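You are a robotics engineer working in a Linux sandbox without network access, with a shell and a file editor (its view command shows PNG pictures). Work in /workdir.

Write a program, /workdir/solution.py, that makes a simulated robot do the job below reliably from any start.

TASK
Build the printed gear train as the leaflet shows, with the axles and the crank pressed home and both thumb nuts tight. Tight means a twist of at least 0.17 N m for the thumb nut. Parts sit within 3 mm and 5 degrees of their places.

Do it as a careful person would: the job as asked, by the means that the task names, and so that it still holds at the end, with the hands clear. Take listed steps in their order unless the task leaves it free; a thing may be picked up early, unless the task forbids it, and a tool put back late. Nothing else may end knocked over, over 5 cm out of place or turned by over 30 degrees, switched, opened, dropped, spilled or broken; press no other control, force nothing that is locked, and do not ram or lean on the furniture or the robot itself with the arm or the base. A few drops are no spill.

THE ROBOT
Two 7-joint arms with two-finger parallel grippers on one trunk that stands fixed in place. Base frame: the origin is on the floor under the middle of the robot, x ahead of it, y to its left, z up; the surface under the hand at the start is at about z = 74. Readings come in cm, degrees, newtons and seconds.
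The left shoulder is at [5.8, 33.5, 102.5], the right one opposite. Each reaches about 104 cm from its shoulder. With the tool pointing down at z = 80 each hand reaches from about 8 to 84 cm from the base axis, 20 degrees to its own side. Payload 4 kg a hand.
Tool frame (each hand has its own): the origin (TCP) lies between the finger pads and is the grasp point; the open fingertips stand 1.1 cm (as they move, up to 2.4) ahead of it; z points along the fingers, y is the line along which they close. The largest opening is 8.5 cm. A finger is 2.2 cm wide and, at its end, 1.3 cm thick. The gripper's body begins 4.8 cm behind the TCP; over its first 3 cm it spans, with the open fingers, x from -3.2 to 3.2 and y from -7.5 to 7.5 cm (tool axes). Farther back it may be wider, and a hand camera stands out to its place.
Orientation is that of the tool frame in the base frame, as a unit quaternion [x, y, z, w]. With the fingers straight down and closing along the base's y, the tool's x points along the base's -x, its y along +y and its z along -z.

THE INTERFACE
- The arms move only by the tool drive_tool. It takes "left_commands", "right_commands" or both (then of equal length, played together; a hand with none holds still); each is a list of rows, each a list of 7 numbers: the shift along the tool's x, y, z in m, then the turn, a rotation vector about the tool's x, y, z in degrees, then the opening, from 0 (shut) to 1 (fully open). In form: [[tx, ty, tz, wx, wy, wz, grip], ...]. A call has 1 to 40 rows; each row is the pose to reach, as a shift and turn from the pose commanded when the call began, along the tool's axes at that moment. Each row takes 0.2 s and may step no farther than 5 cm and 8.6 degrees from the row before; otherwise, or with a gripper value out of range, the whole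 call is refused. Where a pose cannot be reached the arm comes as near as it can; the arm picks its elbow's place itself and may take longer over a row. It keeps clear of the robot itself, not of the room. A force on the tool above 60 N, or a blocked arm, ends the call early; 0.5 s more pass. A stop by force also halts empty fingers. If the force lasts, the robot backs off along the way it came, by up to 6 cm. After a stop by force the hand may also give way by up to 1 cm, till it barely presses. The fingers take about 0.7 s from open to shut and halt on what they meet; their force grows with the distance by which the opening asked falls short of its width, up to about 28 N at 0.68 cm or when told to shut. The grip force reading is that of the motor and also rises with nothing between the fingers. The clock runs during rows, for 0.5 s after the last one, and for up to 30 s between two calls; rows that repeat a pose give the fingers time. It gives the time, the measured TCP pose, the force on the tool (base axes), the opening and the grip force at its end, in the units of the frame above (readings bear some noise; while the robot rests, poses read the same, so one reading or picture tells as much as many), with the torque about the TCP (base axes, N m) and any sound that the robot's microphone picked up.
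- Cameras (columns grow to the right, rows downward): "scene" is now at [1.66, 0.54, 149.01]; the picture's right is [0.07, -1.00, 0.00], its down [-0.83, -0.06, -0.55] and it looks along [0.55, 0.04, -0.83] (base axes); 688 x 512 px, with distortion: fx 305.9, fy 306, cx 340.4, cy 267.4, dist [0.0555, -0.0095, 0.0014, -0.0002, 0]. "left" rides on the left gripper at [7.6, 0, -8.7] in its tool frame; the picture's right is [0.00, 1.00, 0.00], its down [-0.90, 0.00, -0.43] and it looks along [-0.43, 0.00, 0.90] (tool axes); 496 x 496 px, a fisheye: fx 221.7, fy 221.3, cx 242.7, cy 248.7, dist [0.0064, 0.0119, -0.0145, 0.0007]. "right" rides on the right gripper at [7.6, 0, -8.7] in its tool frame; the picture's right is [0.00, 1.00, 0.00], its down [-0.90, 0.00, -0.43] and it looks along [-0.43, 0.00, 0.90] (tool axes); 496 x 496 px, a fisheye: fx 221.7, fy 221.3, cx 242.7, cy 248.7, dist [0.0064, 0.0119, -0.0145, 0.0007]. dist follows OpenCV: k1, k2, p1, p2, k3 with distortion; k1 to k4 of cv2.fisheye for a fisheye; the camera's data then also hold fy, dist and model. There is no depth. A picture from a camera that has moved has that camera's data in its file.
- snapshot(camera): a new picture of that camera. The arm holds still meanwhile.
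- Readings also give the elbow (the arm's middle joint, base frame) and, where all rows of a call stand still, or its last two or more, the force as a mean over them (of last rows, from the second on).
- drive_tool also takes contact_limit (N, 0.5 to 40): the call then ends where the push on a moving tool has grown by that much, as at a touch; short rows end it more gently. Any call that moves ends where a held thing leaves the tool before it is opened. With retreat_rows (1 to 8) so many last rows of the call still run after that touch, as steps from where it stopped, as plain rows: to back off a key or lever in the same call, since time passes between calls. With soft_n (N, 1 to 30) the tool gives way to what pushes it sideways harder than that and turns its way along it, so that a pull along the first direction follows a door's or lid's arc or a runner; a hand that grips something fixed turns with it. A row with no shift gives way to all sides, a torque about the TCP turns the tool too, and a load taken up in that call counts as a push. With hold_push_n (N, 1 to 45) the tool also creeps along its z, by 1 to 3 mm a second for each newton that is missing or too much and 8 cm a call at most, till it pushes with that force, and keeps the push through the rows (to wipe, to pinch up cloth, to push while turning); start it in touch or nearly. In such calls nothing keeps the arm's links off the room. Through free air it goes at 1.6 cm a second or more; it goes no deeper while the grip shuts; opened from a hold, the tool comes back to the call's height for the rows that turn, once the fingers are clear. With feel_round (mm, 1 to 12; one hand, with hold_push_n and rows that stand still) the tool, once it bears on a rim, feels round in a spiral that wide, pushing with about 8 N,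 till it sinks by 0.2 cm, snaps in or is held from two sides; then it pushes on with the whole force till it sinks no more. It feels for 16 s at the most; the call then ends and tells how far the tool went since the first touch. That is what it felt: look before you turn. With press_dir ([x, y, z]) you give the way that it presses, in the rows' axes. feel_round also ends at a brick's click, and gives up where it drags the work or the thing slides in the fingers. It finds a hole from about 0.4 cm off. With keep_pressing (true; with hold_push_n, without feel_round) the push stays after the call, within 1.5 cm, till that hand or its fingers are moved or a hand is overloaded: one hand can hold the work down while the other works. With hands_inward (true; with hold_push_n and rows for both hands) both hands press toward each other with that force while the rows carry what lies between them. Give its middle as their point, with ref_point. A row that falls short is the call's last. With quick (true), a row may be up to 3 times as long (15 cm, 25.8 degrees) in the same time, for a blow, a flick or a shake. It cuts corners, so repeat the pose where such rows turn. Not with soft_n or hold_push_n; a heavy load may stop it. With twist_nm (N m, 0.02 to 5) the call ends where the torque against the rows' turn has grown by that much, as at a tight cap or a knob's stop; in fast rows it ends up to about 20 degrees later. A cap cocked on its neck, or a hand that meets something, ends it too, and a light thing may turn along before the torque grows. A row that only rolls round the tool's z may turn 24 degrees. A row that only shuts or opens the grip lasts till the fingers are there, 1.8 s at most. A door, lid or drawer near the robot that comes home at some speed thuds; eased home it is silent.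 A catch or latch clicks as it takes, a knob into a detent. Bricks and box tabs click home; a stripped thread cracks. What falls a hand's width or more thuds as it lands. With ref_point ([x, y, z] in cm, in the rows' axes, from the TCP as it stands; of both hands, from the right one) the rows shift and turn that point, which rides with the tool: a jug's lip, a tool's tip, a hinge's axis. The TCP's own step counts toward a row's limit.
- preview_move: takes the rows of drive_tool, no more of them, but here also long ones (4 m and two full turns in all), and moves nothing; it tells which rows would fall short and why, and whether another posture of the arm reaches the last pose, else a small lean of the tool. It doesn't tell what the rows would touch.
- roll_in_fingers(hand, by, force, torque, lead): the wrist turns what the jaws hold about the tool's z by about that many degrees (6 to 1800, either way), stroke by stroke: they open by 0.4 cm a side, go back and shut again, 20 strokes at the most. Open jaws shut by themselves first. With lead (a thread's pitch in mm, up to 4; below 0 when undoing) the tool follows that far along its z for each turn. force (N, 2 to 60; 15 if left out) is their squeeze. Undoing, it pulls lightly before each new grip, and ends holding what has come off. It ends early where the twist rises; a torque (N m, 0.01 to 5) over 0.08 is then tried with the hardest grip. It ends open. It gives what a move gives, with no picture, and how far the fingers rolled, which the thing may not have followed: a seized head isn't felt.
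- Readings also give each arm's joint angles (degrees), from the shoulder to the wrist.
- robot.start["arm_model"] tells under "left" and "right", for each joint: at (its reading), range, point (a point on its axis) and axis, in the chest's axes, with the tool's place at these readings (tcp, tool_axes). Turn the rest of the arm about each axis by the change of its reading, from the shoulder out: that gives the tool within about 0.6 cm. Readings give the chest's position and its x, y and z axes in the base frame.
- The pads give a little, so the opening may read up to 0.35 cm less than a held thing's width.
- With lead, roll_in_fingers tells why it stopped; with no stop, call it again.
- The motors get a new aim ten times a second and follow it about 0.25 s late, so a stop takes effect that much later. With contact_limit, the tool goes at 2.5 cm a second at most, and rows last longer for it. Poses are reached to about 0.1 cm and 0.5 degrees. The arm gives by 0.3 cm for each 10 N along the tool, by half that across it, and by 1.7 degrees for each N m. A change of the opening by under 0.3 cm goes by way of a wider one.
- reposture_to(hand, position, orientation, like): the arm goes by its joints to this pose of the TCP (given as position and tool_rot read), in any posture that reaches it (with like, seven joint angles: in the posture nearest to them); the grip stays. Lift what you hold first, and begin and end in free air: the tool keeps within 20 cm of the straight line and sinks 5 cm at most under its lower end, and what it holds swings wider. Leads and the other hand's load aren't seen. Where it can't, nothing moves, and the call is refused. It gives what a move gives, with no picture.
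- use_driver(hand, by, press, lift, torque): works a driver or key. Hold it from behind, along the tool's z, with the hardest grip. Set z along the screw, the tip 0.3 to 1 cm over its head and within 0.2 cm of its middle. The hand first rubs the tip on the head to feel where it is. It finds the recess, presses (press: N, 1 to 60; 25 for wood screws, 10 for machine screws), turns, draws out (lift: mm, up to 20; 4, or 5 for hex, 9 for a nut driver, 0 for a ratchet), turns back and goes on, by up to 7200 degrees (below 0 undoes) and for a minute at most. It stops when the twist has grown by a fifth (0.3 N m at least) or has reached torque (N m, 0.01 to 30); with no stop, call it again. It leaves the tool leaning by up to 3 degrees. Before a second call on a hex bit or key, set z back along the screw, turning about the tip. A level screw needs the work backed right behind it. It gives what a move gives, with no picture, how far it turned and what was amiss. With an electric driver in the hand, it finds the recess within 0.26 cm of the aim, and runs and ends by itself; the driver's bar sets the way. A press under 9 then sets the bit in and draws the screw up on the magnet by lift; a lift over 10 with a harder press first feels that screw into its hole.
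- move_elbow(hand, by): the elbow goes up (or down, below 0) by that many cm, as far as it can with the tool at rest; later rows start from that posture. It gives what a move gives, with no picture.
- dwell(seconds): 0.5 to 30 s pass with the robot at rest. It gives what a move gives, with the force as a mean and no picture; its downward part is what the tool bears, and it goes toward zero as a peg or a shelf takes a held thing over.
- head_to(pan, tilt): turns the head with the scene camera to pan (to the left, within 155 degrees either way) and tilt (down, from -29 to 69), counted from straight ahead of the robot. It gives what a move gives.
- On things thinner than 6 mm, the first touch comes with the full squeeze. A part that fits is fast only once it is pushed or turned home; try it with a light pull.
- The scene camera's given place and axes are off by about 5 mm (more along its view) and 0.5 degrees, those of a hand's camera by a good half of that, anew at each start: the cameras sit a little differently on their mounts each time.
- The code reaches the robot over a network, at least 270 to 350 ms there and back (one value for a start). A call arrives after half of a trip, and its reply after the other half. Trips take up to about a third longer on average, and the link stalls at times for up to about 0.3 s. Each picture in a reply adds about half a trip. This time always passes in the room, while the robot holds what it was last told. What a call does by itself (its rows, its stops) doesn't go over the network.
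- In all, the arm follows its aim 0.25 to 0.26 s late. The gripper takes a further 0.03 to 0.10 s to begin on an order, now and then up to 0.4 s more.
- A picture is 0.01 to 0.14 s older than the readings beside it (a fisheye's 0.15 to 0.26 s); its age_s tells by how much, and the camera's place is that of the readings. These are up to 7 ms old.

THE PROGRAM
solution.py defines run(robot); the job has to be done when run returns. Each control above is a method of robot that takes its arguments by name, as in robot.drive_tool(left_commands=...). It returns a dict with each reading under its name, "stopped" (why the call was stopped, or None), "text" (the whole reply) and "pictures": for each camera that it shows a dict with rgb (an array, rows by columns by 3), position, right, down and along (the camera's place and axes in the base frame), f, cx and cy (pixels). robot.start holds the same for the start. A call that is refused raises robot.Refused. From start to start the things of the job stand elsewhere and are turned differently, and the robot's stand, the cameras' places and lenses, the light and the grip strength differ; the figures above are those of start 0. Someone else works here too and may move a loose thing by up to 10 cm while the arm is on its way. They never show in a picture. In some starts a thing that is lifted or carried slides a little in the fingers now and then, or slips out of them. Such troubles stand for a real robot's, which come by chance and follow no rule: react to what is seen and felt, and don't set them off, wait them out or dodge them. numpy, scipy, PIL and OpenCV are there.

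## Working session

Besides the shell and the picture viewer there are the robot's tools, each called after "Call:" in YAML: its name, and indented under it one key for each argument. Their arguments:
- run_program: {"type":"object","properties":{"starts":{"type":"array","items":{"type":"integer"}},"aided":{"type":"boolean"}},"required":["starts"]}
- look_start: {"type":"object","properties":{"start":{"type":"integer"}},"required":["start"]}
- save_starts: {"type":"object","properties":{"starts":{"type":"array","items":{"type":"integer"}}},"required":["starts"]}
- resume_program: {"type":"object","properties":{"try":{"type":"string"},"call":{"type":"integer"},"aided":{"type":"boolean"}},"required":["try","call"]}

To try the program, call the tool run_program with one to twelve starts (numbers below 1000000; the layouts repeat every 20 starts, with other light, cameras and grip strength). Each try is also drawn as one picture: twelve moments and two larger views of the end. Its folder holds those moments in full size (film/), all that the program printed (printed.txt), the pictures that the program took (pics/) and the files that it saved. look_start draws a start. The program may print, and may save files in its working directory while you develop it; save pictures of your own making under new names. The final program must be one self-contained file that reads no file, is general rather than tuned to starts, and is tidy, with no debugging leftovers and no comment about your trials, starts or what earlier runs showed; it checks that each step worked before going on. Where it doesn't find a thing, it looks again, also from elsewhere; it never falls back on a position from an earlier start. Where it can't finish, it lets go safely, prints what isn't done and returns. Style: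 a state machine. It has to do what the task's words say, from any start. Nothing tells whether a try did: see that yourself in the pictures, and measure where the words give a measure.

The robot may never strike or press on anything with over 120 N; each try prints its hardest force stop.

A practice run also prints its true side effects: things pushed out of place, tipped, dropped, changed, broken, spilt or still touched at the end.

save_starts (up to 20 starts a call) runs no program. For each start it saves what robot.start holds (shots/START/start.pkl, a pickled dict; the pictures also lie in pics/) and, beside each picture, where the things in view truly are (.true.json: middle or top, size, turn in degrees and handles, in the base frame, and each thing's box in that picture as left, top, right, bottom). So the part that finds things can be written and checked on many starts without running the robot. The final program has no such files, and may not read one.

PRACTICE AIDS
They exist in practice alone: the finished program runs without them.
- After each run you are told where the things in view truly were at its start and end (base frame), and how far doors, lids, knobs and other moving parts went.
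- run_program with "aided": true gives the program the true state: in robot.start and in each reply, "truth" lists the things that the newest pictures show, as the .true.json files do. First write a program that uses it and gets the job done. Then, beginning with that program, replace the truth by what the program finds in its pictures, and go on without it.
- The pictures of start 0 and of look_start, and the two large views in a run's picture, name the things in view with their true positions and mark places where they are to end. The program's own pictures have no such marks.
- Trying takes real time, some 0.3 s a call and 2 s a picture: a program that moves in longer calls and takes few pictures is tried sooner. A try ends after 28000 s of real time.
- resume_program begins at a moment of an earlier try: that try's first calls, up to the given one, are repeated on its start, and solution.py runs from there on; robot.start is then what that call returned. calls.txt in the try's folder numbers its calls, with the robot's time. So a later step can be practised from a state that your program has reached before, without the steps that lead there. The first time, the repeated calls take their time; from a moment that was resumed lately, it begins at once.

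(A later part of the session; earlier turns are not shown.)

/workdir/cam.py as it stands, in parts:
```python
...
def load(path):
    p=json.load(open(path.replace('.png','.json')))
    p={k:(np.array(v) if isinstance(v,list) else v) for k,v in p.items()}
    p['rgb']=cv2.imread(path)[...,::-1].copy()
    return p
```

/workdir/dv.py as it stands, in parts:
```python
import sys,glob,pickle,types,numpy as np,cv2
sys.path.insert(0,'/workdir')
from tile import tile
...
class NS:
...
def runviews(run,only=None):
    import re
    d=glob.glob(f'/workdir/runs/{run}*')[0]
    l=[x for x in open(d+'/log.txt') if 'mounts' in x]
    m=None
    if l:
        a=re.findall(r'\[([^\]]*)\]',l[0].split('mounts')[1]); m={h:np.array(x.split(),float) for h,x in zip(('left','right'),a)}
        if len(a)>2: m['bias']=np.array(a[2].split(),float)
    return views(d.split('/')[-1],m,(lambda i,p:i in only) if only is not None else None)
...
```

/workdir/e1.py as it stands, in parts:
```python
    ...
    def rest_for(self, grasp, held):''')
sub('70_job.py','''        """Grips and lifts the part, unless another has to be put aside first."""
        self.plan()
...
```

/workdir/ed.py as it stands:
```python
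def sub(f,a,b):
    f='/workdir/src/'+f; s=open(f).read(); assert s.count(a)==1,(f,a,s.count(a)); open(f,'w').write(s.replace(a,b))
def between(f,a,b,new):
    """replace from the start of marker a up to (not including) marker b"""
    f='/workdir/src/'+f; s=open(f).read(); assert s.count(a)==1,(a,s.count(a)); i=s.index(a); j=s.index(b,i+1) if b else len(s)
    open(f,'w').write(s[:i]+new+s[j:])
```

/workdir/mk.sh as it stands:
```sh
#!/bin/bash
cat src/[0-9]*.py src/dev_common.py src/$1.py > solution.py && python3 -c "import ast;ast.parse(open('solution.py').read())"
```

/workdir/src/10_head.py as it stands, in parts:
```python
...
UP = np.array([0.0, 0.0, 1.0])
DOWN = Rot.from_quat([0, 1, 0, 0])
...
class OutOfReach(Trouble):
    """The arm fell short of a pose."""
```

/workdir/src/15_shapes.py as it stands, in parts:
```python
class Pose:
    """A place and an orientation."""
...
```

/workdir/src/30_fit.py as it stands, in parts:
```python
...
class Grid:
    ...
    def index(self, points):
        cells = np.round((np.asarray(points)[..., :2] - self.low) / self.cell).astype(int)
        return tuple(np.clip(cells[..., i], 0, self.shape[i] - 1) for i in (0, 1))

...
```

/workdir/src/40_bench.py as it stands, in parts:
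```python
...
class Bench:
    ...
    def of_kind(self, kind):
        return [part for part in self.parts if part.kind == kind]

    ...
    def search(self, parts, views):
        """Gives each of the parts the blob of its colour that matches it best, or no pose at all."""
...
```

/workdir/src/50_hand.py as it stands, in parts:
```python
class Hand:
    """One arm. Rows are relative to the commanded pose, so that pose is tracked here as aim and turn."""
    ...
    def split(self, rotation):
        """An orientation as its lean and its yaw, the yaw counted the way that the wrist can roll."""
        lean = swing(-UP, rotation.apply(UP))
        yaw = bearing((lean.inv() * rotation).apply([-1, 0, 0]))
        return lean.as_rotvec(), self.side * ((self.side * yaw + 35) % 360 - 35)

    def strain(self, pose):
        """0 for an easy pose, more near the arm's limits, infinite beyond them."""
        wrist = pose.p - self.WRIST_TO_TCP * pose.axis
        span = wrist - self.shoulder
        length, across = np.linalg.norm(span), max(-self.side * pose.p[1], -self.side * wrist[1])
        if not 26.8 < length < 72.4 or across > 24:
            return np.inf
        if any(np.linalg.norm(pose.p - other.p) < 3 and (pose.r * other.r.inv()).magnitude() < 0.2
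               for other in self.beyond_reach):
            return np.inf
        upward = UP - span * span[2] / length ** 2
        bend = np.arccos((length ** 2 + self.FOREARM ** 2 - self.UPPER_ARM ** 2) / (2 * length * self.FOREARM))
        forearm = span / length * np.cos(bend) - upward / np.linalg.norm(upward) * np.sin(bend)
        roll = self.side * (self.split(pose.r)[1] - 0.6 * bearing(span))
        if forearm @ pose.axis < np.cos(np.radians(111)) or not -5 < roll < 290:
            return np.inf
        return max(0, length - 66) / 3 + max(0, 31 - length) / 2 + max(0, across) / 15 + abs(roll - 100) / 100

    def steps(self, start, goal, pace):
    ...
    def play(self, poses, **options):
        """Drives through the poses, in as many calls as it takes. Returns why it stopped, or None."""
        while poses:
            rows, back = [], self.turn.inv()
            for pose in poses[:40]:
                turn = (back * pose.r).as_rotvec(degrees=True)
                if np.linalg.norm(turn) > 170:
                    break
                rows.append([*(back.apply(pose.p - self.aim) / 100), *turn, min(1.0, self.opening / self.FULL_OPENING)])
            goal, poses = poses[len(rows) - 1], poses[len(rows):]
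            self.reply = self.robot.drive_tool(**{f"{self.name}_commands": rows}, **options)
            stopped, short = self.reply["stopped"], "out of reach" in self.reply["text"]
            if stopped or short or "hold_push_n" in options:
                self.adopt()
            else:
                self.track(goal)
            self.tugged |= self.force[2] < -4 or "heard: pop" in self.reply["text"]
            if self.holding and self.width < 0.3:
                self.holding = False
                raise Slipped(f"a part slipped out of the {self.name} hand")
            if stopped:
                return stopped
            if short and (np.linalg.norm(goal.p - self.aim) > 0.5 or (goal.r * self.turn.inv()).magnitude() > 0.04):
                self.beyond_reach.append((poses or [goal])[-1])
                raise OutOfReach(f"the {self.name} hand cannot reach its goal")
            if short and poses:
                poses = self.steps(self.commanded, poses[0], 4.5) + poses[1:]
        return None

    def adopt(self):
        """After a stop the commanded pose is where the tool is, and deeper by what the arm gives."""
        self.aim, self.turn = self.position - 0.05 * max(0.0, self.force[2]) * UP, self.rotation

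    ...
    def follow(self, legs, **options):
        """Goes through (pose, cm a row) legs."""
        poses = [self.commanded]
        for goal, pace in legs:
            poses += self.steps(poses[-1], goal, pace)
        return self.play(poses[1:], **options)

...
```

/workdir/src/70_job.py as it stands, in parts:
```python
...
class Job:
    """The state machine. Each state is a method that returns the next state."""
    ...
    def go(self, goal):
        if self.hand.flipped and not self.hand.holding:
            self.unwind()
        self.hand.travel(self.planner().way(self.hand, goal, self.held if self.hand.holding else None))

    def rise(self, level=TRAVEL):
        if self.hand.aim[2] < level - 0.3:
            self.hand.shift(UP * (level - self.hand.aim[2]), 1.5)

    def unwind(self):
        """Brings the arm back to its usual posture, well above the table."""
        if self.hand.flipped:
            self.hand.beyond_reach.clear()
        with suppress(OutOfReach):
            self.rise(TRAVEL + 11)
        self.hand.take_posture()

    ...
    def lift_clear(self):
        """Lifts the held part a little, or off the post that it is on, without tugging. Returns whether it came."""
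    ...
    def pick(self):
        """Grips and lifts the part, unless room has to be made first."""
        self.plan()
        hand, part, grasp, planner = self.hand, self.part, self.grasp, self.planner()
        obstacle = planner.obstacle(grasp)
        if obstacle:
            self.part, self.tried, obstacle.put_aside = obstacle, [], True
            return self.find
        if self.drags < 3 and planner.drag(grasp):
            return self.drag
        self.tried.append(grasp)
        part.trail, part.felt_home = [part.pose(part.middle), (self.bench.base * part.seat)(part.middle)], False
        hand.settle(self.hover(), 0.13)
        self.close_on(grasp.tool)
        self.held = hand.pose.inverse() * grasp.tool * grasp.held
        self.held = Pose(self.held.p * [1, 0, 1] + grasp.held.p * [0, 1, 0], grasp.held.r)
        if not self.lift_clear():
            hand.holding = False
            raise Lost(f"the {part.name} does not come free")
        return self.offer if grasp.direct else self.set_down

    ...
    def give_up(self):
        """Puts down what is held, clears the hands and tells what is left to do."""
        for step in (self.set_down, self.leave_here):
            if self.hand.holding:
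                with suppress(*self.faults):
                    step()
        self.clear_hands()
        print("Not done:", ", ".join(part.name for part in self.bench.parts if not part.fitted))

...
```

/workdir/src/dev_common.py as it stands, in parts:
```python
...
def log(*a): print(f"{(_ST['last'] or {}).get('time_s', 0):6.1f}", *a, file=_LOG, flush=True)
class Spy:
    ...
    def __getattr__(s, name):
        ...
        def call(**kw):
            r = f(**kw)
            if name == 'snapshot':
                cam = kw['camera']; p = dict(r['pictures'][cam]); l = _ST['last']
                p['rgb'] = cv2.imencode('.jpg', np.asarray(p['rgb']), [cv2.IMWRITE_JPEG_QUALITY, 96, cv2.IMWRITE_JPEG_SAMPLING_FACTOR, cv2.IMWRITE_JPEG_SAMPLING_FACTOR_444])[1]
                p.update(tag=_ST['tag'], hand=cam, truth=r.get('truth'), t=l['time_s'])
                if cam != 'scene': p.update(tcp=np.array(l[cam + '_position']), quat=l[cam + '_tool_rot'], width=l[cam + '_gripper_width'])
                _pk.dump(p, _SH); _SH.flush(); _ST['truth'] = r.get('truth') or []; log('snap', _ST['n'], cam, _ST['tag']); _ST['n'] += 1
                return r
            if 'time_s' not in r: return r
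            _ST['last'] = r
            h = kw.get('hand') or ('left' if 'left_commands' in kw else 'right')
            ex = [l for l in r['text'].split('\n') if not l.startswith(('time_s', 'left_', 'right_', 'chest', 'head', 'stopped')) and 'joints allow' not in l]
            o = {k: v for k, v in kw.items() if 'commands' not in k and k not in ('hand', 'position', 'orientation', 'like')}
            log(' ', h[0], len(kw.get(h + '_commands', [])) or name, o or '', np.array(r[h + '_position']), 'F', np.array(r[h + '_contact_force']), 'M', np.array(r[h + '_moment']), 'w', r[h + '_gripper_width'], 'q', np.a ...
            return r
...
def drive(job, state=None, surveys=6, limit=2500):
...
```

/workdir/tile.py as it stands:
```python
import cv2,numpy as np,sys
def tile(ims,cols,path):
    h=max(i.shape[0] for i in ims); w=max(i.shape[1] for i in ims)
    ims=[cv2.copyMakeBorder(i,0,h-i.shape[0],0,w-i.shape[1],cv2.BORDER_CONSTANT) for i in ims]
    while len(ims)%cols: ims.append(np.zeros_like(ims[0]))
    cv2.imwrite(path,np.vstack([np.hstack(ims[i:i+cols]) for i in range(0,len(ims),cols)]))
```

```bash
cd /workdir; python3 - <<'E'
from ed import *
sub('70_job.py','''            self.lift_clear()
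            if hand.flipped and isinstance(trouble, OutOfReach):
                self.unwind()
''','''            if self.lift_clear() and isinstance(trouble, OutOfReach):
                self.unwind()
''')
sub('70_job.py',"for step in (self.set_down, self.leave_here):","for step in (self.set_down, self.unwind, self.set_down, self.leave_here):")
sub('50_hand.py','''        if any(np.linalg.norm(pose.p - other.p) < 3 and (pose.r * other.r.inv()).magnitude() < 0.2
               for other in self.beyond_reach):
            return np.inf
''','''        likeness = [max(np.linalg.norm(pose.p - other.p) / 3, (pose.r * other.r.inv()).magnitude() / 0.2)
                    for other in self.beyond_reach]
        if min(likeness, default=1) < 1:
            return np.inf
''')
sub('50_hand.py','''        return max(0, length - 66) / 3 + max(0, 31 - length) / 2 + max(0, across) / 15 + abs(roll - 100) / 100
''','''        doubt = sum(distance < 4 for distance in likeness)
        return doubt + max(0, length - 66) / 3 + max(0, 31 - length) / 2 + max(0, across) / 15 + abs(roll - 100) / 100
''')
s=open('/workdir/src/50_hand.py').read().replace('likeness','distances').replace("        distances = [max(np.linalg.norm(pose.p - other.p) / 3, (pose.r * other.r.inv()).magnitude() / 0.2)\n                    for","        distances = [max(np.linalg.norm(pose.p - other.p) / 3, (pose.r * other.r.inv()).magnitude() / 0.2)\n                     for")
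s=s.replace('"""0 for an easy pose, more near the arm\'s limits, infinite beyond them."""','"""0 for an easy pose, more near the arm\'s limits or near a pose that it fell short of, infinite beyond them."""')
open('/workdir/src/50_hand.py','w').write(s)
E
sed -n 42,62p src/50_hand.py
cat > src/dev_stuck.py <<'E'
def fk(start, name, q):
    m = start['arm_model'][name]; T = Pose((0, 0, 0))
    for a, p, ax, v in zip(m['at'], m['point'], m['axis'], q):
        r = Rot.from_rotvec(np.array(ax, float) / np.linalg.norm(ax) * (v - a), degrees=True); T = T * Pose(np.array(p) - r.apply(p), r)
    t = T * Pose(m['tcp'], Rot.from_matrix(np.array(m['tool_axes']).T))
    return Pose(t.p + start['chest position'], t.r)
class J(Job):
    staged = False
    def set_down(self):
        if self.staged:
            Job.set_down(self); print('SET DOWN'); return self.finish
        self.staged = True; hand = self.hand; q = [91, 51, -9, 142, 66, 57, -172] if self.k else [91, 55, -3, 123, 58, 64, -136]
        pose = fk(self.r0, hand.name, q); log('FK', pose.p, pose.axis); self.rise(95)
        for lift in (8, 12, 16):
            try:
                hand.reply = hand.robot.reposture_to(hand=hand.name, position=list(pose.p + UP * lift), orientation=list(pose.r.as_quat()), like=q); hand.adopt(); break
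            except hand.robot.Refused as e: log('refused', e)
        else:
            self.go(Pose(pose.p + UP * 8, pose.r))
        hand.follow([(Pose(pose.p + 2 * UP, pose.r), 1.0)])
        hand.beyond_reach.append(pose); raise OutOfReach('staged')
def run(robot):
    job = J(Spy(robot)); job.r0 = robot.start; job.k = robot.start['left_position'][0] * 100 % 2 > 1
    job.bench.due = lambda: min(job.bench.of_kind('pillar'), key=lambda p: -p.pose.tilt)
    drive(job, surveys=2, limit=400)
E
./mk.sh dev_stuck; python3 - <<'E'
import sys; sys.path.insert(0,'/workdir')
from dv import *
s=open('/workdir/src/dev_stuck.py').read(); exec(s[:s.index('class J')])
st=pickle.load(open(sorted(glob.glob('/workdir/shots/*/start.pkl'))[0],'rb'))
for n in('left','right'):
    p=fk(st,n,st[n+'_joint angles']); print(p.p,p.r.as_quat(),st[n+'_position'],st[n+'_tool_rot'])
    for q in([91, 51, -9, 142, 66, 57, -172],[91, 55, -3, 123, 58, 64, -136]):
        p=fk(st,n,q); print('  ',p.p,p.axis,'wrist',p.p-31*p.axis,Hand(NS(start=st),n).strain(p))
E
```

```text
    def strain(self, pose):
        """0 for an easy pose, more near the arm's limits or near a pose that it fell short of, infinite beyond them."""
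        wrist = pose.p - self.WRIST_TO_TCP * pose.axis
        span = wrist - self.shoulder
        length, across = np.linalg.norm(span), max(-self.side * pose.p[1], -self.side * wrist[1])
        if not 26.8 < length < 72.4 or across > 24:
            return np.inf
        distances = [max(np.linalg.norm(pose.p - other.p) / 3, (pose.r * other.r.inv()).magnitude() / 0.2)
                     for other in self.beyond_reach]
        if min(distances, default=1) < 1:
            return np.inf
        upward = UP - span * span[2] / length ** 2
        bend = np.arccos((length ** 2 + self.FOREARM ** 2 - self.UPPER_ARM ** 2) / (2 * length * self.FOREARM))
        forearm = span / length * np.cos(bend) - upward / np.linalg.norm(upward) * np.sin(bend)
        roll = self.side * (self.split(pose.r)[1] - 0.6 * bearing(span))
        if forearm @ pose.axis < np.cos(np.radians(111)) or not -5 < roll < 290:
            return np.inf
        doubt = sum(distance < 4 for distance in distances)
        return doubt + max(0, length - 66) / 3 + max(0, 31 - length) / 2 + max(0, across) / 15 + abs(roll - 100) / 100

    def steps(self, start, goal, pace):
[ 48.15  25.13 100.03] [ 0.  1. -0.  0.] [48.14, 25.21, 100.0] [0.0, 1.0, 0.0, 0.0]
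   [25.75 19.09 81.77] [ 0.75  0.37 -0.55] wrist [ 2.41  7.71 98.7 ] inf
   [27.51 10.7  80.2 ] [ 0.76  0.42 -0.49] wrist [ 3.85 -2.47 95.31] 1.3785988889804481
[ 44.27 -12.64 107.18] [0. 1. 0. 0.] [44.23, -12.64, 107.17] [0.0, 1.0, 0.001, 0.0]
   [ 25.73 -19.09  81.77] [ 0.75 -0.37 -0.55] wrist [ 2.39 -7.72 98.71] inf
   [ 27.5 -10.7  80.2] [ 0.76 -0.42 -0.49] wrist [ 3.84  2.47 95.31] 1.3810997482614602
```

```bash
cd /workdir; cat > t60.py <<'E'
from dv import *
import re
s=open('/workdir/src/dev_stuck.py').read(); exec(s[:s.index('class J')])
st=pickle.load(open(sorted(glob.glob('/workdir/shots/*/start.pkl'))[0],'rb'))
out=[]
for d in sorted(glob.glob('runs/02[0-4]_*')+glob.glob('runs/019_*')):
    tag=''
    for l in open(d+'/log.txt'):
        if ' == ' in l: tag=l.split('== ')[1].strip()
        m=re.search(r' ([lr]) \d+ .*?\[([^\]]*)\] F .* q \[([^\]]*)\]',l)
        if not m or float(m[2].split()[0])>45: continue
        if not tag.startswith(('set_down','pick','inspect','find','survey')): continue
        n='left' if m[1]=='l' else 'right'; p=fk(st,n,np.array(m[3].split(),float)); w=p.p-31*p.axis
        if w[0]<14 or 'body' in l: out.append((round(w[0],1),round(w[1]*(1 if n=='left' else -1),1),round(w[2],1),d[5:],tag,'BODY' if 'body' in l else 'short' if 'out of reach' in l else ''))
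seen=set()
for o in sorted(out):
    k=(o[3],o[4],o[5])
    if k in seen: continue
    seen.add(k); print(*o)
E
python3 t60.py | head -60
```

```text
8.3 8.7 116.3 022_start131 inspect thumb nut 1 
9.0 -10.1 118.7 019_start77 survey 
9.1 -5.9 118.4 023_start137 survey 
9.1 -4.9 116.3 022_start131 inspect thumb nut 2 
9.2 -5.1 117.6 021_start117 survey 
9.4 -5.5 118.0 020_start97 survey 
9.6 -11.7 118.4 021_start110 survey 
9.6 -11.3 118.0 023_start130 survey 
11.5 -22.9 116.6 023_start130 inspect thumb nut 1 short
12.0 0.9 85.5 020_start82 set_down purple spacer 
12.4 -14.7 100.5 020_start83 set_down blue gear 
```

```bash
cd /workdir; python3 - <<'E'
from ed import *
sub('50_hand.py','''        if not 26.8 < length < 72.4 or across > 24:
''','''        at_trunk = span[0] < 5.2 and span[2] < 12
        if not 26.8 < length < 72.4 or across > 24 or at_trunk:
''')
E
python3 - <<'E'
import sys; sys.path.insert(0,'/workdir')
from dv import *
for f in sorted(glob.glob('/workdir/shots/*/start.pkl'))[:20:4]:
    st=pickle.load(open(f,'rb')); print(Hand(NS(start=st),'left').shoulder, st['chest position'])
E
./mk.sh dev_stuck
```

```text
[  5.79  33.49 102.49] [-0.0, -0.0, 102.49]
[  6.01  33.55 102.49] [0.01, 0.01, 102.49]
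[  6.14  33.51 102.47] [0.01, -0.01, 102.47]
[  6.36  33.39 102.49] [0.0, -0.01, 102.49]
[  6.04  33.54 102.47] [0.01, 0.0, 102.47]
```

Call:
run_program:
  starts: [177,179]

```text
start 177: the program ran to its end; ended at 200 s after 77 calls; force stops 0; side effects: none; picture: runs/029_start177/film.png
truly, at the start (base frame, cm): gear train base middle [29.8, -2.4, 77.9], turned 74.0 degrees; bridge pillar middle [37.9, -19.5, 74.8], turned -92.0 degrees; bridge pillar middle [55.5, -18.6, 75.9], turned 155.0 degrees; drive pinion middle [37.3, 19.1, 77.0], turned -90.0 degrees; double gear middle [27.2, -33.2, 74.9], turned -54.0 degrees; double gear middle [50.0, 31.5, 74.9], turned 7.0 degrees; gear spacer middle [55.6, 1.5, 74.4], turned -42.0 degrees; double gear middle [44.9, -31.7, 74.9], turned 156.0 degrees; gear spacer middle [23.3, 14.5, 74.9], turned 105.0 degrees; output gear middle [33.8, 30.8, 74.5], turned 54.0 degrees; gear spacer middle [22.3, -19.8, 75.3], turned -96.0 degrees; gear bridge middle [48.4, -7.1, 75.9], turned -93.0 degrees; steel axle middle [43.9, 6.1, 77.4], turned 87.0 degrees; steel axle middle [43.7, 2.5, 77.4], turned 87.0 degrees; steel axle middle [43.5, -1.1, 77.4], turned 87.0 degrees; steel axle middle [43.4, -4.7, 77.4], turned 87.0 degrees
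truly, at the end (base frame, cm): gear train base middle [29.8, -2.4, 77.9], turned 74.0 degrees; bridge pillar middle [47.9, 21.1, 75.9], turned -42.0 degrees; bridge pillar middle [55.5, -18.6, 75.9], turned 155.0 degrees; drive pinion middle [37.3, 19.1, 77.0], turned -90.0 degrees; double gear middle [27.2, -33.2, 74.9], turned -54.0 degrees; double gear middle [50.0, 31.5, 74.9], turned 7.0 degrees; gear spacer middle [55.6, 1.5, 74.4], turned -42.0 degrees; double gear middle [44.9, -31.7, 74.9], turned 156.0 degrees; gear spacer middle [23.3, 14.5, 74.9], turned 105.0 degrees; output gear middle [33.8, 30.8, 74.5], turned 54.0 degrees; gear spacer middle [22.3, -19.8, 75.3], turned -96.0 degrees; gear bridge middle [48.4, -7.1, 75.9], turned -93.0 degrees; steel axle middle [43.9, 6.1, 77.4], turned 87.0 degrees; steel axle middle [43.7, 2.5, 77.4], turned 87.0 degrees; steel axle middle [43.5, -1.1, 77.4], turned 87.0 degrees; steel axle middle [43.4, -4.7, 77.4], turned 87.0 degrees
148s set_down Setback: staged.
153s recover Setback: it found no way there; nothing moved.
159s set_down Setback: the left hand cannot reach its goal.
163s recover Setback: it found no way there; nothing moved.
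168s set_down Setback: the left hand cannot reach its goal.
173s recover Setback: it found no way there; nothing moved.
SET DOWN
The gear train is built.

start 179: the program ran to its end; ended at 185 s after 69 calls; force stops 0; side effects: none; picture: runs/029_start179/film.png
truly, at the start (base frame, cm): gear train base middle [52.7, -1.4, 77.9], turned -78.0 degrees; bridge pillar middle [63.3, -32.0, 75.9], turned -170.0 degrees; bridge pillar middle [65.2, -16.7, 74.8], turned 178.0 degrees; drive pinion middle [73.6, 25.8, 77.0], turned 154.0 degrees; double gear middle [51.7, -21.8, 74.9], turned -90.0 degrees; double gear middle [45.6, 19.0, 74.9], turned 106.0 degrees; gear spacer middle [59.0, -20.5, 74.4], turned 177.0 degrees; double gear middle [64.9, -26.1, 74.9], turned -15.0 degrees; gear spacer middle [53.1, 31.5, 74.9], turned -109.0 degrees; output gear middle [55.7, 20.5, 74.5], turned -102.0 degrees; gear spacer middle [67.8, -33.3, 75.3], turned -137.0 degrees; gear bridge middle [71.3, 2.5, 75.9], turned -95.0 degrees; steel axle middle [67.4, 15.9, 77.4], turned 85.0 degrees; steel axle middle [67.1, 12.3, 77.4], turned 85.0 degrees; steel axle middle [66.7, 8.7, 77.4], turned 85.0 degrees; steel axle middle [66.4, 5.1, 77.4], turned 85.0 degrees
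truly, at the end (base frame, cm): gear train base middle [52.7, -1.4, 77.9], turned -78.0 degrees; bridge pillar middle [63.3, -32.0, 75.9], turned -170.0 degrees; bridge pillar middle [47.6, -31.5, 75.9], turned 13.0 degrees; drive pinion middle [73.6, 25.8, 77.0], turned 154.0 degrees; double gear middle [51.7, -21.8, 74.9], turned -90.0 degrees; double gear middle [45.6, 19.0, 74.9], turned 106.0 degrees; gear spacer middle [59.0, -20.5, 74.4], turned 177.0 degrees; double gear middle [64.9, -26.1, 74.9], turned -15.0 degrees; gear spacer middle [53.1, 31.5, 74.9], turned -109.0 degrees; output gear middle [55.7, 20.5, 74.5], turned -102.0 degrees; gear spacer middle [67.8, -33.3, 75.3], turned -137.0 degrees; gear bridge middle [71.3, 2.5, 75.9], turned -95.0 degrees; steel axle middle [67.4, 15.9, 77.4], turned 85.0 degrees; steel axle middle [67.1, 12.3, 77.4], turned 85.0 degrees; steel axle middle [66.7, 8.7, 77.4], turned 85.0 degrees; steel axle middle [66.4, 5.1, 77.4], turned 85.0 degrees
154s set_down Setback: staged.
158s recover Setback: it found no way there; nothing moved.
SET DOWN
The gear train is built.
```

```bash
cd /workdir && ls -la . src bak && cat src/[0-9]*.py > solution.py && python3 -c "import ast,sys;ast.parse(open('solution.py').read());print('ok')" && wc solution.py && diff bak/solution_027.py solution.py
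```

```text
.:
total 247172
drwxr-xr-x   9 agent agent      4096 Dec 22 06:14 .
drwxr-xr-x  22 root  root       4096 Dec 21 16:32 ..
-rw-r--r--   1 agent agent       296 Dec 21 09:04 ba0.npy
-rw-r--r--   1 agent agent      2964 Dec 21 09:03 ba0.py
drwxr-xr-x  10 agent agent      4096 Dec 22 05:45 bak
-rw-r--r--   1 agent agent 100451928 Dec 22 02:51 bridge.pkl
-rw-r--r--   1 agent agent      1125 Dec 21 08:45 cam.py
-rw-r--r--   1 agent agent 152159274 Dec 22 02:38 close.pkl
-rw-r--r--   1 agent agent      4130 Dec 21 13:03 dv.py
-rw-r--r--   1 agent agent      2959 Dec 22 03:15 e1.py
-rw-r--r--   1 agent agent       399 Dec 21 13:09 ed.py
-rw-r--r--   1 agent agent      2265 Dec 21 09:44 exp_data.py
-rw-r--r--   1 agent agent      4178 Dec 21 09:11 explib.py
-rwxr-xr-x   1 agent agent       489 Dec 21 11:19 lg.sh
-rw-r--r--   1 agent agent         0 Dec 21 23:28 log.txt
-rwxr-xr-x   1 agent agent       137 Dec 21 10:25 mk.sh
-rw-r--r--   1 agent agent      4055 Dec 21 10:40 mounts.pkl
-rw-r--r--   1 agent agent       569 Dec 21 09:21 orth.py
drwxr-xr-x   2 agent agent      4096 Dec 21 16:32 pics
-rw-r--r--   1 agent agent       477 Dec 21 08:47 pin.py
-rwxr-xr-x   1 agent agent       281 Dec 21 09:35 pr.sh
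drwxr-xr-x 154 agent agent      4096 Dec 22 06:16 runs
-rw-r--r--   1 agent agent       542 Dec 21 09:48 sh.py
drwxr-xr-x  22 agent agent      4096 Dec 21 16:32 shots
-rw-r--r--   1 agent agent         0 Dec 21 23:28 shots.pks
-rw-r--r--   1 agent agent    110302 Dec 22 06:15 solution.py
drwxr-xr-x   2 agent agent      4096 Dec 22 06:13 src
-rw-r--r--   1 agent agent      1147 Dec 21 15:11 st.py
drwxr-xr-x   3 agent agent      4096 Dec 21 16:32 start0
-rw-r--r--   1 agent agent       272 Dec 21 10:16 t1.py
-rw-r--r--   1 agent agent      1301 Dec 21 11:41 t10.py
-rw-r--r--   1 agent agent       300 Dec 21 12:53 t11.py
-rw-r--r--   1 agent agent      1201 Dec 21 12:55 t12.py
-rw-r--r--   1 agent agent       419 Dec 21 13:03 t13.py
-rw-r--r--   1 agent agent      1201 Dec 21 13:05 t14.py
-rw-r--r--   1 agent agent      1089 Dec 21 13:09 t15.py
-rw-r--r--   1 agent agent      1638 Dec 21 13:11 t16.py
-rw-r--r--   1 agent agent       290 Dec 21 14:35 t17.py
-rw-r--r--   1 agent agent       445 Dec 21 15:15 t18.py
-rw-r--r--   1 agent agent      1223 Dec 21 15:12 t19.py
-rw-r--r--   1 agent agent      1207 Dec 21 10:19 t2.py
-rw-r--r--   1 agent agent      1515 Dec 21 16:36 t20.py
-rw-r--r--   1 agent agent       351 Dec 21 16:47 t21.py
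-rw-r--r--   1 agent agent      4590 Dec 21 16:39 t22.py
-rw-r--r--   1 agent agent      1023 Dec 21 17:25 t23.py
-rw-r--r--   1 agent agent       904 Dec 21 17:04 t24.py
-rw-r--r--   1 agent agent      1089 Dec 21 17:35 t25.py
-rw-r--r--   1 agent agent       515 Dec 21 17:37 t26.py
-rw-r--r--   1 agent agent      1196 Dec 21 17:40 t27.py
-rw-r--r--   1 agent agent       682 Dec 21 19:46 t28.py
-rw-r--r--   1 agent agent       317 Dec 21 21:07 t29.py
-rw-r--r--   1 agent agent       744 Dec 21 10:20 t3.py
-rw-r--r--   1 agent agent      1337 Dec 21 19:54 t30.py
-rw-r--r--   1 agent agent       486 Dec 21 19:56 t31.py
-rw-r--r--   1 agent agent      1341 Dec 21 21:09 t32.py
-rw-r--r--   1 agent agent       748 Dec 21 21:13 t33.py
-rw-r--r--   1 agent agent      1002 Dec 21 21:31 t34.py
-rw-r--r--   1 agent agent       138 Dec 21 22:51 t34h.py
-rw-r--r--   1 agent agent      1195 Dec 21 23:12 t35.py
-rw-r--r--   1 agent agent      1038 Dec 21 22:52 t36.py
-rw-r--r--   1 agent agent       842 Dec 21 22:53 t37.py
-rw-r--r--   1 agent agent       707 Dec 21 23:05 t38.py
-rw-r--r--   1 agent agent       713 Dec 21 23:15 t39.py
-rw-r--r--   1 agent agent      1161 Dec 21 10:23 t4.py
-rw-r--r--   1 agent agent       953 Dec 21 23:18 t40.py
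-rw-r--r--   1 agent agent       975 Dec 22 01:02 t41.py
-rw-r--r--   1 agent agent       663 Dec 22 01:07 t42.py
-rw-r--r--   1 agent agent       460 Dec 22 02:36 t43.py
-rw-r--r--   1 agent agent       282 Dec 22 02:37 t44.py
-rw-r--r--   1 agent agent      1568 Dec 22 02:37 t45.py
-rw-r--r--   1 agent agent       956 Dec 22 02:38 t46.py
-rw-r--r--   1 agent agent      1137 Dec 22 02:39 t47.py
-rw-r--r--   1 agent agent       254 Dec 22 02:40 t48.py
-rw-r--r--   1 agent agent      3837 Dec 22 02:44 t49.py
-rw-r--r--   1 agent agent      1071 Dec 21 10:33 t5.py
-rw-r--r--   1 agent agent      1381 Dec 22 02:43 t50.py
-rw-r--r--   1 agent agent      1623 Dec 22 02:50 t51.py
-rw-r--r--   1 agent agent      1827 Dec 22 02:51 t52.py
-rw-r--r--   1 agent agent       888 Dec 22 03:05 t53.py
-rw-r--r--   1 agent agent      1333 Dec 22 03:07 t54.py
-rw-r--r--   1 agent agent       774 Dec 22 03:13 t55.py
-rw-r--r--   1 agent agent       481 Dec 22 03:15 t56.py
-rw-r--r--   1 agent agent      1182 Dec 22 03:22 t57.py
-rw-r--r--   1 agent agent       822 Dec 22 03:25 t58.py
-rw-r--r--   1 agent agent       404 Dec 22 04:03 t59.py
-rw-r--r--   1 agent agent      1401 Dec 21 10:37 t6.py
-rw-r--r--   1 agent agent       973 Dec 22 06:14 t60.py
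-rw-r--r--   1 agent agent       470 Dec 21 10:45 t7.py
-rw-r--r--   1 agent agent      1650 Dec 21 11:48 t8.py
-rw-r--r--   1 agent agent       591 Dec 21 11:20 t9.py
-rw-r--r--   1 agent agent       803 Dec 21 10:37 t_cal.py
-rw-r--r--   1 agent agent       365 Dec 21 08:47 tile.py
-rw-r--r--   1 agent agent       282 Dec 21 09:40 truth.py
drwxr-xr-x   2 agent agent      4096 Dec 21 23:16 v

bak:
total 144
drwxr-xr-x 10 agent agent   4096 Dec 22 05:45 .
drwxr-xr-x  9 agent agent   4096 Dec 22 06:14 ..
-rw-r--r--  1 agent agent 103007 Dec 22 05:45 solution_027.py
drwxr-xr-x  2 agent agent   4096 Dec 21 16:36 src_019
drwxr-xr-x  2 agent agent   4096 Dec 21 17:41 src_020
drwxr-xr-x  2 agent agent   4096 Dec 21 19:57 src_021
drwxr-xr-x  2 agent agent   4096 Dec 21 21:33 src_022
drwxr-xr-x  2 agent agent   4096 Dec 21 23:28 src_023
drwxr-xr-x  2 agent agent   4096 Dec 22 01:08 src_024
drwxr-xr-x  2 agent agent   4096 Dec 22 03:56 src_026
drwxr-xr-x  2 agent agent   4096 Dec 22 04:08 src_027

src:
total 192
drwxr-xr-x 2 agent agent  4096 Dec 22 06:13 .
drwxr-xr-x 9 agent agent  4096 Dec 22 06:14 ..
-rw-r--r-- 1 agent agent  2714 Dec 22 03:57 10_head.py
-rw-r--r-- 1 agent agent  2159 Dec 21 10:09 15_shapes.py
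-rw-r--r-- 1 agent agent  4280 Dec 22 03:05 20_view.py
-rw-r--r-- 1 agent agent  4239 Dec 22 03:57 25_parts.py
-rw-r--r-- 1 agent agent 19094 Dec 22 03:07 30_fit.py
-rw-r--r-- 1 agent agent 23560 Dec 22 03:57 40_bench.py
-rw-r--r-- 1 agent agent  8322 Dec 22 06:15 50_hand.py
-rw-r--r-- 1 agent agent 13225 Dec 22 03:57 60_plan.py
-rw-r--r-- 1 agent agent 25639 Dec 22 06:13 70_job.py
-rw-r--r-- 1 agent agent  3910 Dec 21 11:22 dev_bridge.py
-rw-r--r-- 1 agent agent  5586 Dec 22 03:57 dev_common.py
-rw-r--r-- 1 agent agent   814 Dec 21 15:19 dev_drop.py
-rw-r--r-- 1 agent agent   777 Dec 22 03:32 dev_hem.py
-rw-r--r-- 1 agent agent   623 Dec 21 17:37 dev_inj.py
-rw-r--r-- 1 agent agent  1172 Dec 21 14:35 dev_nut.py
-rw-r--r-- 1 agent agent  1221 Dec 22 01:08 dev_obs.py
-rw-r--r-- 1 agent agent    67 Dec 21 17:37 dev_run.py
-rw-r--r-- 1 agent agent  2037 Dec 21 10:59 dev_skel.py
-rw-r--r-- 1 agent agent  1484 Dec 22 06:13 dev_stuck.py
-rw-r--r-- 1 agent agent  1552 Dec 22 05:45 dev_tw.py
-rw-r--r-- 1 agent agent  4532 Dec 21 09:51 exp_carry.py
-rw-r--r-- 1 agent agent   995 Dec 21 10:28 exp_move.py
ok
  1976  12286 103232 solution.py
1098c1098
<         """0 for an easy pose, more near the arm's limits, infinite beyond them."""
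---
>         """0 for an easy pose, more near the arm's limits or near a pose that it fell short of, infinite beyond them."""
1102c1102,1103
<         if not 26.8 < length < 72.4 or across > 24:
---
>         at_trunk = span[0] < 5.2 and span[2] < 12
>         if not 26.8 < length < 72.4 or across > 24 or at_trunk:
1104,1105c1105,1107
<         if any(np.linalg.norm(pose.p - other.p) < 3 and (pose.r * other.r.inv()).magnitude() < 0.2
<                for other in self.beyond_reach):
---
>         distances = [max(np.linalg.norm(pose.p - other.p) / 3, (pose.r * other.r.inv()).magnitude() / 0.2)
>                      for other in self.beyond_reach]
>         if min(distances, default=1) < 1:
1113c1115,1116
<         return max(0, length - 66) / 3 + max(0, 31 - length) / 2 + max(0, across) / 15 + abs(roll - 100) / 100
---
>         doubt = sum(distance < 4 for distance in distances)
>         return doubt + max(0, length - 66) / 3 + max(0, 31 - length) / 2 + max(0, across) / 15 + abs(roll - 100) / 100
1934,1935c1937
<             self.lift_clear()
<             if hand.flipped and isinstance(trouble, OutOfReach):
---
>             if self.lift_clear() and isinstance(trouble, OutOfReach):
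1961c1963
<         for step in (self.set_down, self.leave_here):
---
>         for step in (self.set_down, self.unwind, self.set_down, self.leave_here):
```

```bash
cd /workdir && cat src/10_head.py src/50_hand.py && python3 -m pyflakes solution.py 2>/dev/null; grep -n -i -E "open\(|truth|debug|trial|pickle|imwrite|TODO|earlier|start [0-9]" solution.py
```

```text
"""Builds the printed gear train: axles, spacers, pinion, gears, pillars, bridge, thumb nuts and crank.

The class Job is a state machine. It begins with prepare and survey, and then takes each part through

    choose -> find -> pick -> offer -> enter -> lower | press | screw, tighten -> check -> choose

with lay_bridge in the place of enter for the bridge. A part that cannot go to its seat as it was gripped passes
through set_down and is taken anew. A step that does not work out raises Trouble and leads to recover, which looks
again; after too many setbacks give_up puts down what is held and tells what is left to do.

Lengths are in cm and angles in degrees. All places come from the hands' cameras.
"""

import copy
from contextlib import suppress
from functools import lru_cache
from itertools import chain, permutations, product
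from typing import NamedTuple

import cv2
import numpy as np
from scipy.ndimage import gaussian_filter1d, maximum_filter1d
from scipy.optimize import least_squares
from scipy.spatial.transform import Rotation as Rot

UP = np.array([0.0, 0.0, 1.0])
DOWN = Rot.from_quat([0, 1, 0, 0])
OVER = Rot.from_quat([1, 0, 0, 0])
CAMERA_IN_TOOL = np.array([7.6, 0.0, -8.7])


def spin(degrees):
    return Rot.from_euler("z", degrees, degrees=True)


def facing(yaw, pitch=0.0):
    """Tool orientation: fingers down, turned by yaw, then leant toward the camera's side by pitch."""
    return spin(yaw) * Rot.from_euler("y", -pitch, degrees=True) * DOWN


def swing(a, b):
    """The least rotation that takes the direction a to the direction b."""
    axis = np.cross(a, b)
    size = np.linalg.norm(axis)
    if size < 1e-9:
        return Rot.from_rotvec([0.0 if np.dot(a, b) > 0 else np.pi, 0, 0])
    return Rot.from_rotvec(axis / size * np.arctan2(size, np.dot(a, b)))


def bearing(v):
    return float(np.degrees(np.arctan2(v[1], v[0])))


def wrap(degrees):
    return (degrees + 180.0) % 360.0 - 180.0


def at(point, z):
    return np.array([point[0], point[1], z], float)


def tip_length(width):
    """How far the fingertips stand ahead of the TCP at this opening."""
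    return float(np.sqrt(5.71 ** 2 - (width / 2 - 0.49) ** 2) - 3.27)


class Trouble(Exception):
    """A step did not work out."""


class Lost(Trouble):
    """A part is not where it was thought to be."""


class Absent(Lost):
    """A close look does not show the part at the place that it was given."""


class Slipped(Lost):
    """The held part has left the fingers."""


class Slid(Trouble):
    """The held part has shifted in the fingers."""


class Misplaced(Trouble):
    """A part that was let go is not on its seat."""


class OutOfReach(Trouble):
    """The arm fell short of a pose."""


class Hand:
    """One arm. Rows are relative to the commanded pose, so that pose is tracked here as aim and turn."""

    FULL_OPENING = 8.6
    UPPER_ARM, FOREARM, WRIST_TO_TCP = 42.1, 31.4, 31.0
    PARKED_JOINTS = [-50.0, 26.0, -47.0, 95.0, 20.0, 68.0, 133.0]

    def __init__(self, robot, name):
        self.robot, self.name, self.reply = robot, name, robot.start
        self.side = 1 if name == "left" else -1
        self.shoulder = np.add(robot.start["chest position"], robot.start["arm_model"][name]["point"][1])
        self.parking = Pose((46, self.side * 46, 98), facing(self.side * 45))
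        self.aim, self.turn, self.opening = self.position, self.rotation, self.width
        self.mount, self.bias = np.zeros(6), np.zeros(3)
        self.holding = self.tugged = False
        self.beyond_reach = []

    def reading(self, key):
        return np.array(self.reply[f"{self.name}_{key}"], float)

    position = property(lambda self: self.reading("position"))
    rotation = property(lambda self: Rot.from_quat(self.reading("tool_rot")))
    pose = property(lambda self: Pose(self.position, self.rotation))
    commanded = property(lambda self: Pose(self.aim, self.turn))
    force = property(lambda self: self.reading("contact_force"))
    moment = property(lambda self: self.reading("moment"))
    snapped = property(lambda self: "snap" in self.reply["text"])
    flipped = property(lambda self: self.reading("joint angles")[5] < 0)
    width = property(lambda self: float(self.reading("gripper_width")))

    def look(self):
        return View(self.robot.snapshot(camera=self.name)["pictures"][self.name], self)

    def split(self, rotation):
        """An orientation as its lean and its yaw, the yaw counted the way that the wrist can roll."""
        lean = swing(-UP, rotation.apply(UP))
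        yaw = bearing((lean.inv() * rotation).apply([-1, 0, 0]))
        return lean.as_rotvec(), self.side * ((self.side * yaw + 35) % 360 - 35)

    def strain(self, pose):
        """0 for an easy pose, more near the arm's limits or near a pose that it fell short of, infinite beyond them."""
        wrist = pose.p - self.WRIST_TO_TCP * pose.axis
        span = wrist - self.shoulder
        length, across = np.linalg.norm(span), max(-self.side * pose.p[1], -self.side * wrist[1])
        at_trunk = span[0] < 5.2 and span[2] < 12
        if not 26.8 < length < 72.4 or across > 24 or at_trunk:
            return np.inf
        distances = [max(np.linalg.norm(pose.p - other.p) / 3, (pose.r * other.r.inv()).magnitude() / 0.2)
                     for other in self.beyond_reach]
        if min(distances, default=1) < 1:
            return np.inf
        upward = UP - span * span[2] / length ** 2
        bend = np.arccos((length ** 2 + self.FOREARM ** 2 - self.UPPER_ARM ** 2) / (2 * length * self.FOREARM))
        forearm = span / length * np.cos(bend) - upward / np.linalg.norm(upward) * np.sin(bend)
        roll = self.side * (self.split(pose.r)[1] - 0.6 * bearing(span))
        if forearm @ pose.axis < np.cos(np.radians(111)) or not -5 < roll < 290:
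            return np.inf
        doubt = sum(distance < 4 for distance in distances)
        return doubt + max(0, length - 66) / 3 + max(0, 31 - length) / 2 + max(0, across) / 15 + abs(roll - 100) / 100

    def steps(self, start, goal, pace):
        """Poses along a straight line, each within a row's limits of the one before."""
        (lean0, yaw0), (lean1, yaw1) = self.split(start.r), self.split(goal.r)
        degrees = abs(yaw1 - yaw0) + np.degrees(np.linalg.norm(lean1 - lean0))
        count = int(max(1, np.ceil(np.linalg.norm(goal.p - start.p) / pace - 1e-6), np.ceil(degrees / 8.2)))
        return [Pose(start.p + (goal.p - start.p) * t,
                     Rot.from_rotvec(lean0 + (lean1 - lean0) * t) * facing(yaw0 + (yaw1 - yaw0) * t))
                for t in np.arange(1, count + 1) / count]

    def play(self, poses, **options):
        """Drives through the poses, in as many calls as it takes. Returns why it stopped, or None."""
        while poses:
            rows, back = [], self.turn.inv()
            for pose in poses[:40]:
                turn = (back * pose.r).as_rotvec(degrees=True)
                if np.linalg.norm(turn) > 170:
                    break
                rows.append([*(back.apply(pose.p - self.aim) / 100), *turn, min(1.0, self.opening / self.FULL_OPENING)])
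            goal, poses = poses[len(rows) - 1], poses[len(rows):]
            self.reply = self.robot.drive_tool(**{f"{self.name}_commands": rows}, **options)
            stopped, short = self.reply["stopped"], "out of reach" in self.reply["text"]
            if stopped or short or "hold_push_n" in options:
                self.adopt()
            else:
                self.track(goal)
            self.tugged |= self.force[2] < -4 or "heard: pop" in self.reply["text"]
            if self.holding and self.width < 0.3:
                self.holding = False
                raise Slipped(f"a part slipped out of the {self.name} hand")
            if stopped:
                return stopped
            if short and (np.linalg.norm(goal.p - self.aim) > 0.5 or (goal.r * self.turn.inv()).magnitude() > 0.04):
                self.beyond_reach.append((poses or [goal])[-1])
                raise OutOfReach(f"the {self.name} hand cannot reach its goal")
            if short and poses:
                poses = self.steps(self.commanded, poses[0], 4.5) + poses[1:]
        return None

    def adopt(self):
        """After a stop the commanded pose is where the tool is, and deeper by what the arm gives."""
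        self.aim, self.turn = self.position - 0.05 * max(0.0, self.force[2]) * UP, self.rotation

    def track(self, goal):
        """In free air a part of the difference between the goal and the reading is put down to drift."""
        self.aim, self.turn = goal.p, goal.r
        if np.linalg.norm(self.force) < 2.5:
            self.aim = self.aim + 0.45 * (self.position - self.aim)
            self.turn = Rot.from_rotvec(0.4 * (self.rotation * self.turn.inv()).as_rotvec()) * self.turn

    def follow(self, legs, **options):
        """Goes through (pose, cm a row) legs."""
        poses = [self.commanded]
        for goal, pace in legs:
            poses += self.steps(poses[-1], goal, pace)
        return self.play(poses[1:], **options)

    def travel(self, legs):
        """Like follow, through free air."""
        stopped = self.follow(legs)
        if stopped:
            raise Trouble(f"the {self.name} hand was stopped on its way: {stopped}")

    def shift(self, by, pace=1.0, **options):
        return self.follow([(Pose(self.aim + by, self.turn), pace)], **options)

    def stay(self, rows=2, **options):
        return self.play([self.commanded] * rows, **options)

    def settle(self, goal, within=0.1):
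        """Corrects the last fraction of a millimetre."""
        for _ in range(3):
            off, turned = np.linalg.norm((self.position - goal.p) * [1, 1, 0.4]), (goal.r * self.rotation.inv()).magnitude()
            if off < within and turned < 0.007:
                return
            self.follow([(goal, 1.0)])

    def set_opening(self, opening):
        self.opening, self.holding = opening, False
        self.stay()

    def roll(self, by, torque):
        """Screws on what is between the fingers and turns the open fingers back. Returns why it ended early, or None."""
        before, wrist = self.commanded, self.reading("joint angles")[-1]
        self.reply = self.robot.roll_in_fingers(hand=self.name, by=by, torque=torque, lead=1.0)
        stopped, rough = self.reply["stopped"], self.side * (self.reading("joint angles")[-1] - wrist)
        self.opening, self.holding = max(self.width, 3.5), False
        self.adopt()
        back = rough + wrap(before.yaw - self.commanded.yaw - rough)
        self.play([Pose(self.aim, spin(turn) * self.turn) for turn in np.linspace(0, back, int(abs(back) / 20) + 2)])
        return stopped

    def take_posture(self):
        """Brings the arm to its parking pose in its usual posture."""
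        self.reply = self.robot.reposture_to(hand=self.name, position=list(self.parking.p),
                                             orientation=list(self.parking.r.as_quat()), like=self.PARKED_JOINTS)
        self.adopt()
653:            trials = ends + random.normal(0, spread, (400, 2, 3))
654:            halves = trials - trials.mean(1, keepdims=True)
655:            trials += halves * (0.5 * self.LENGTH / np.linalg.norm(halves, axis=-1, keepdims=True) - 1)
656:            scores = self.score(self.sharp, trials[:, 0], trials[:, 1], glint=0.0)
657:            ends = trials[np.argsort(-scores)[:16]].mean(0)
1000:        """What speaks against a thing at this point being the part: its distance, and earlier closer looks."""
```

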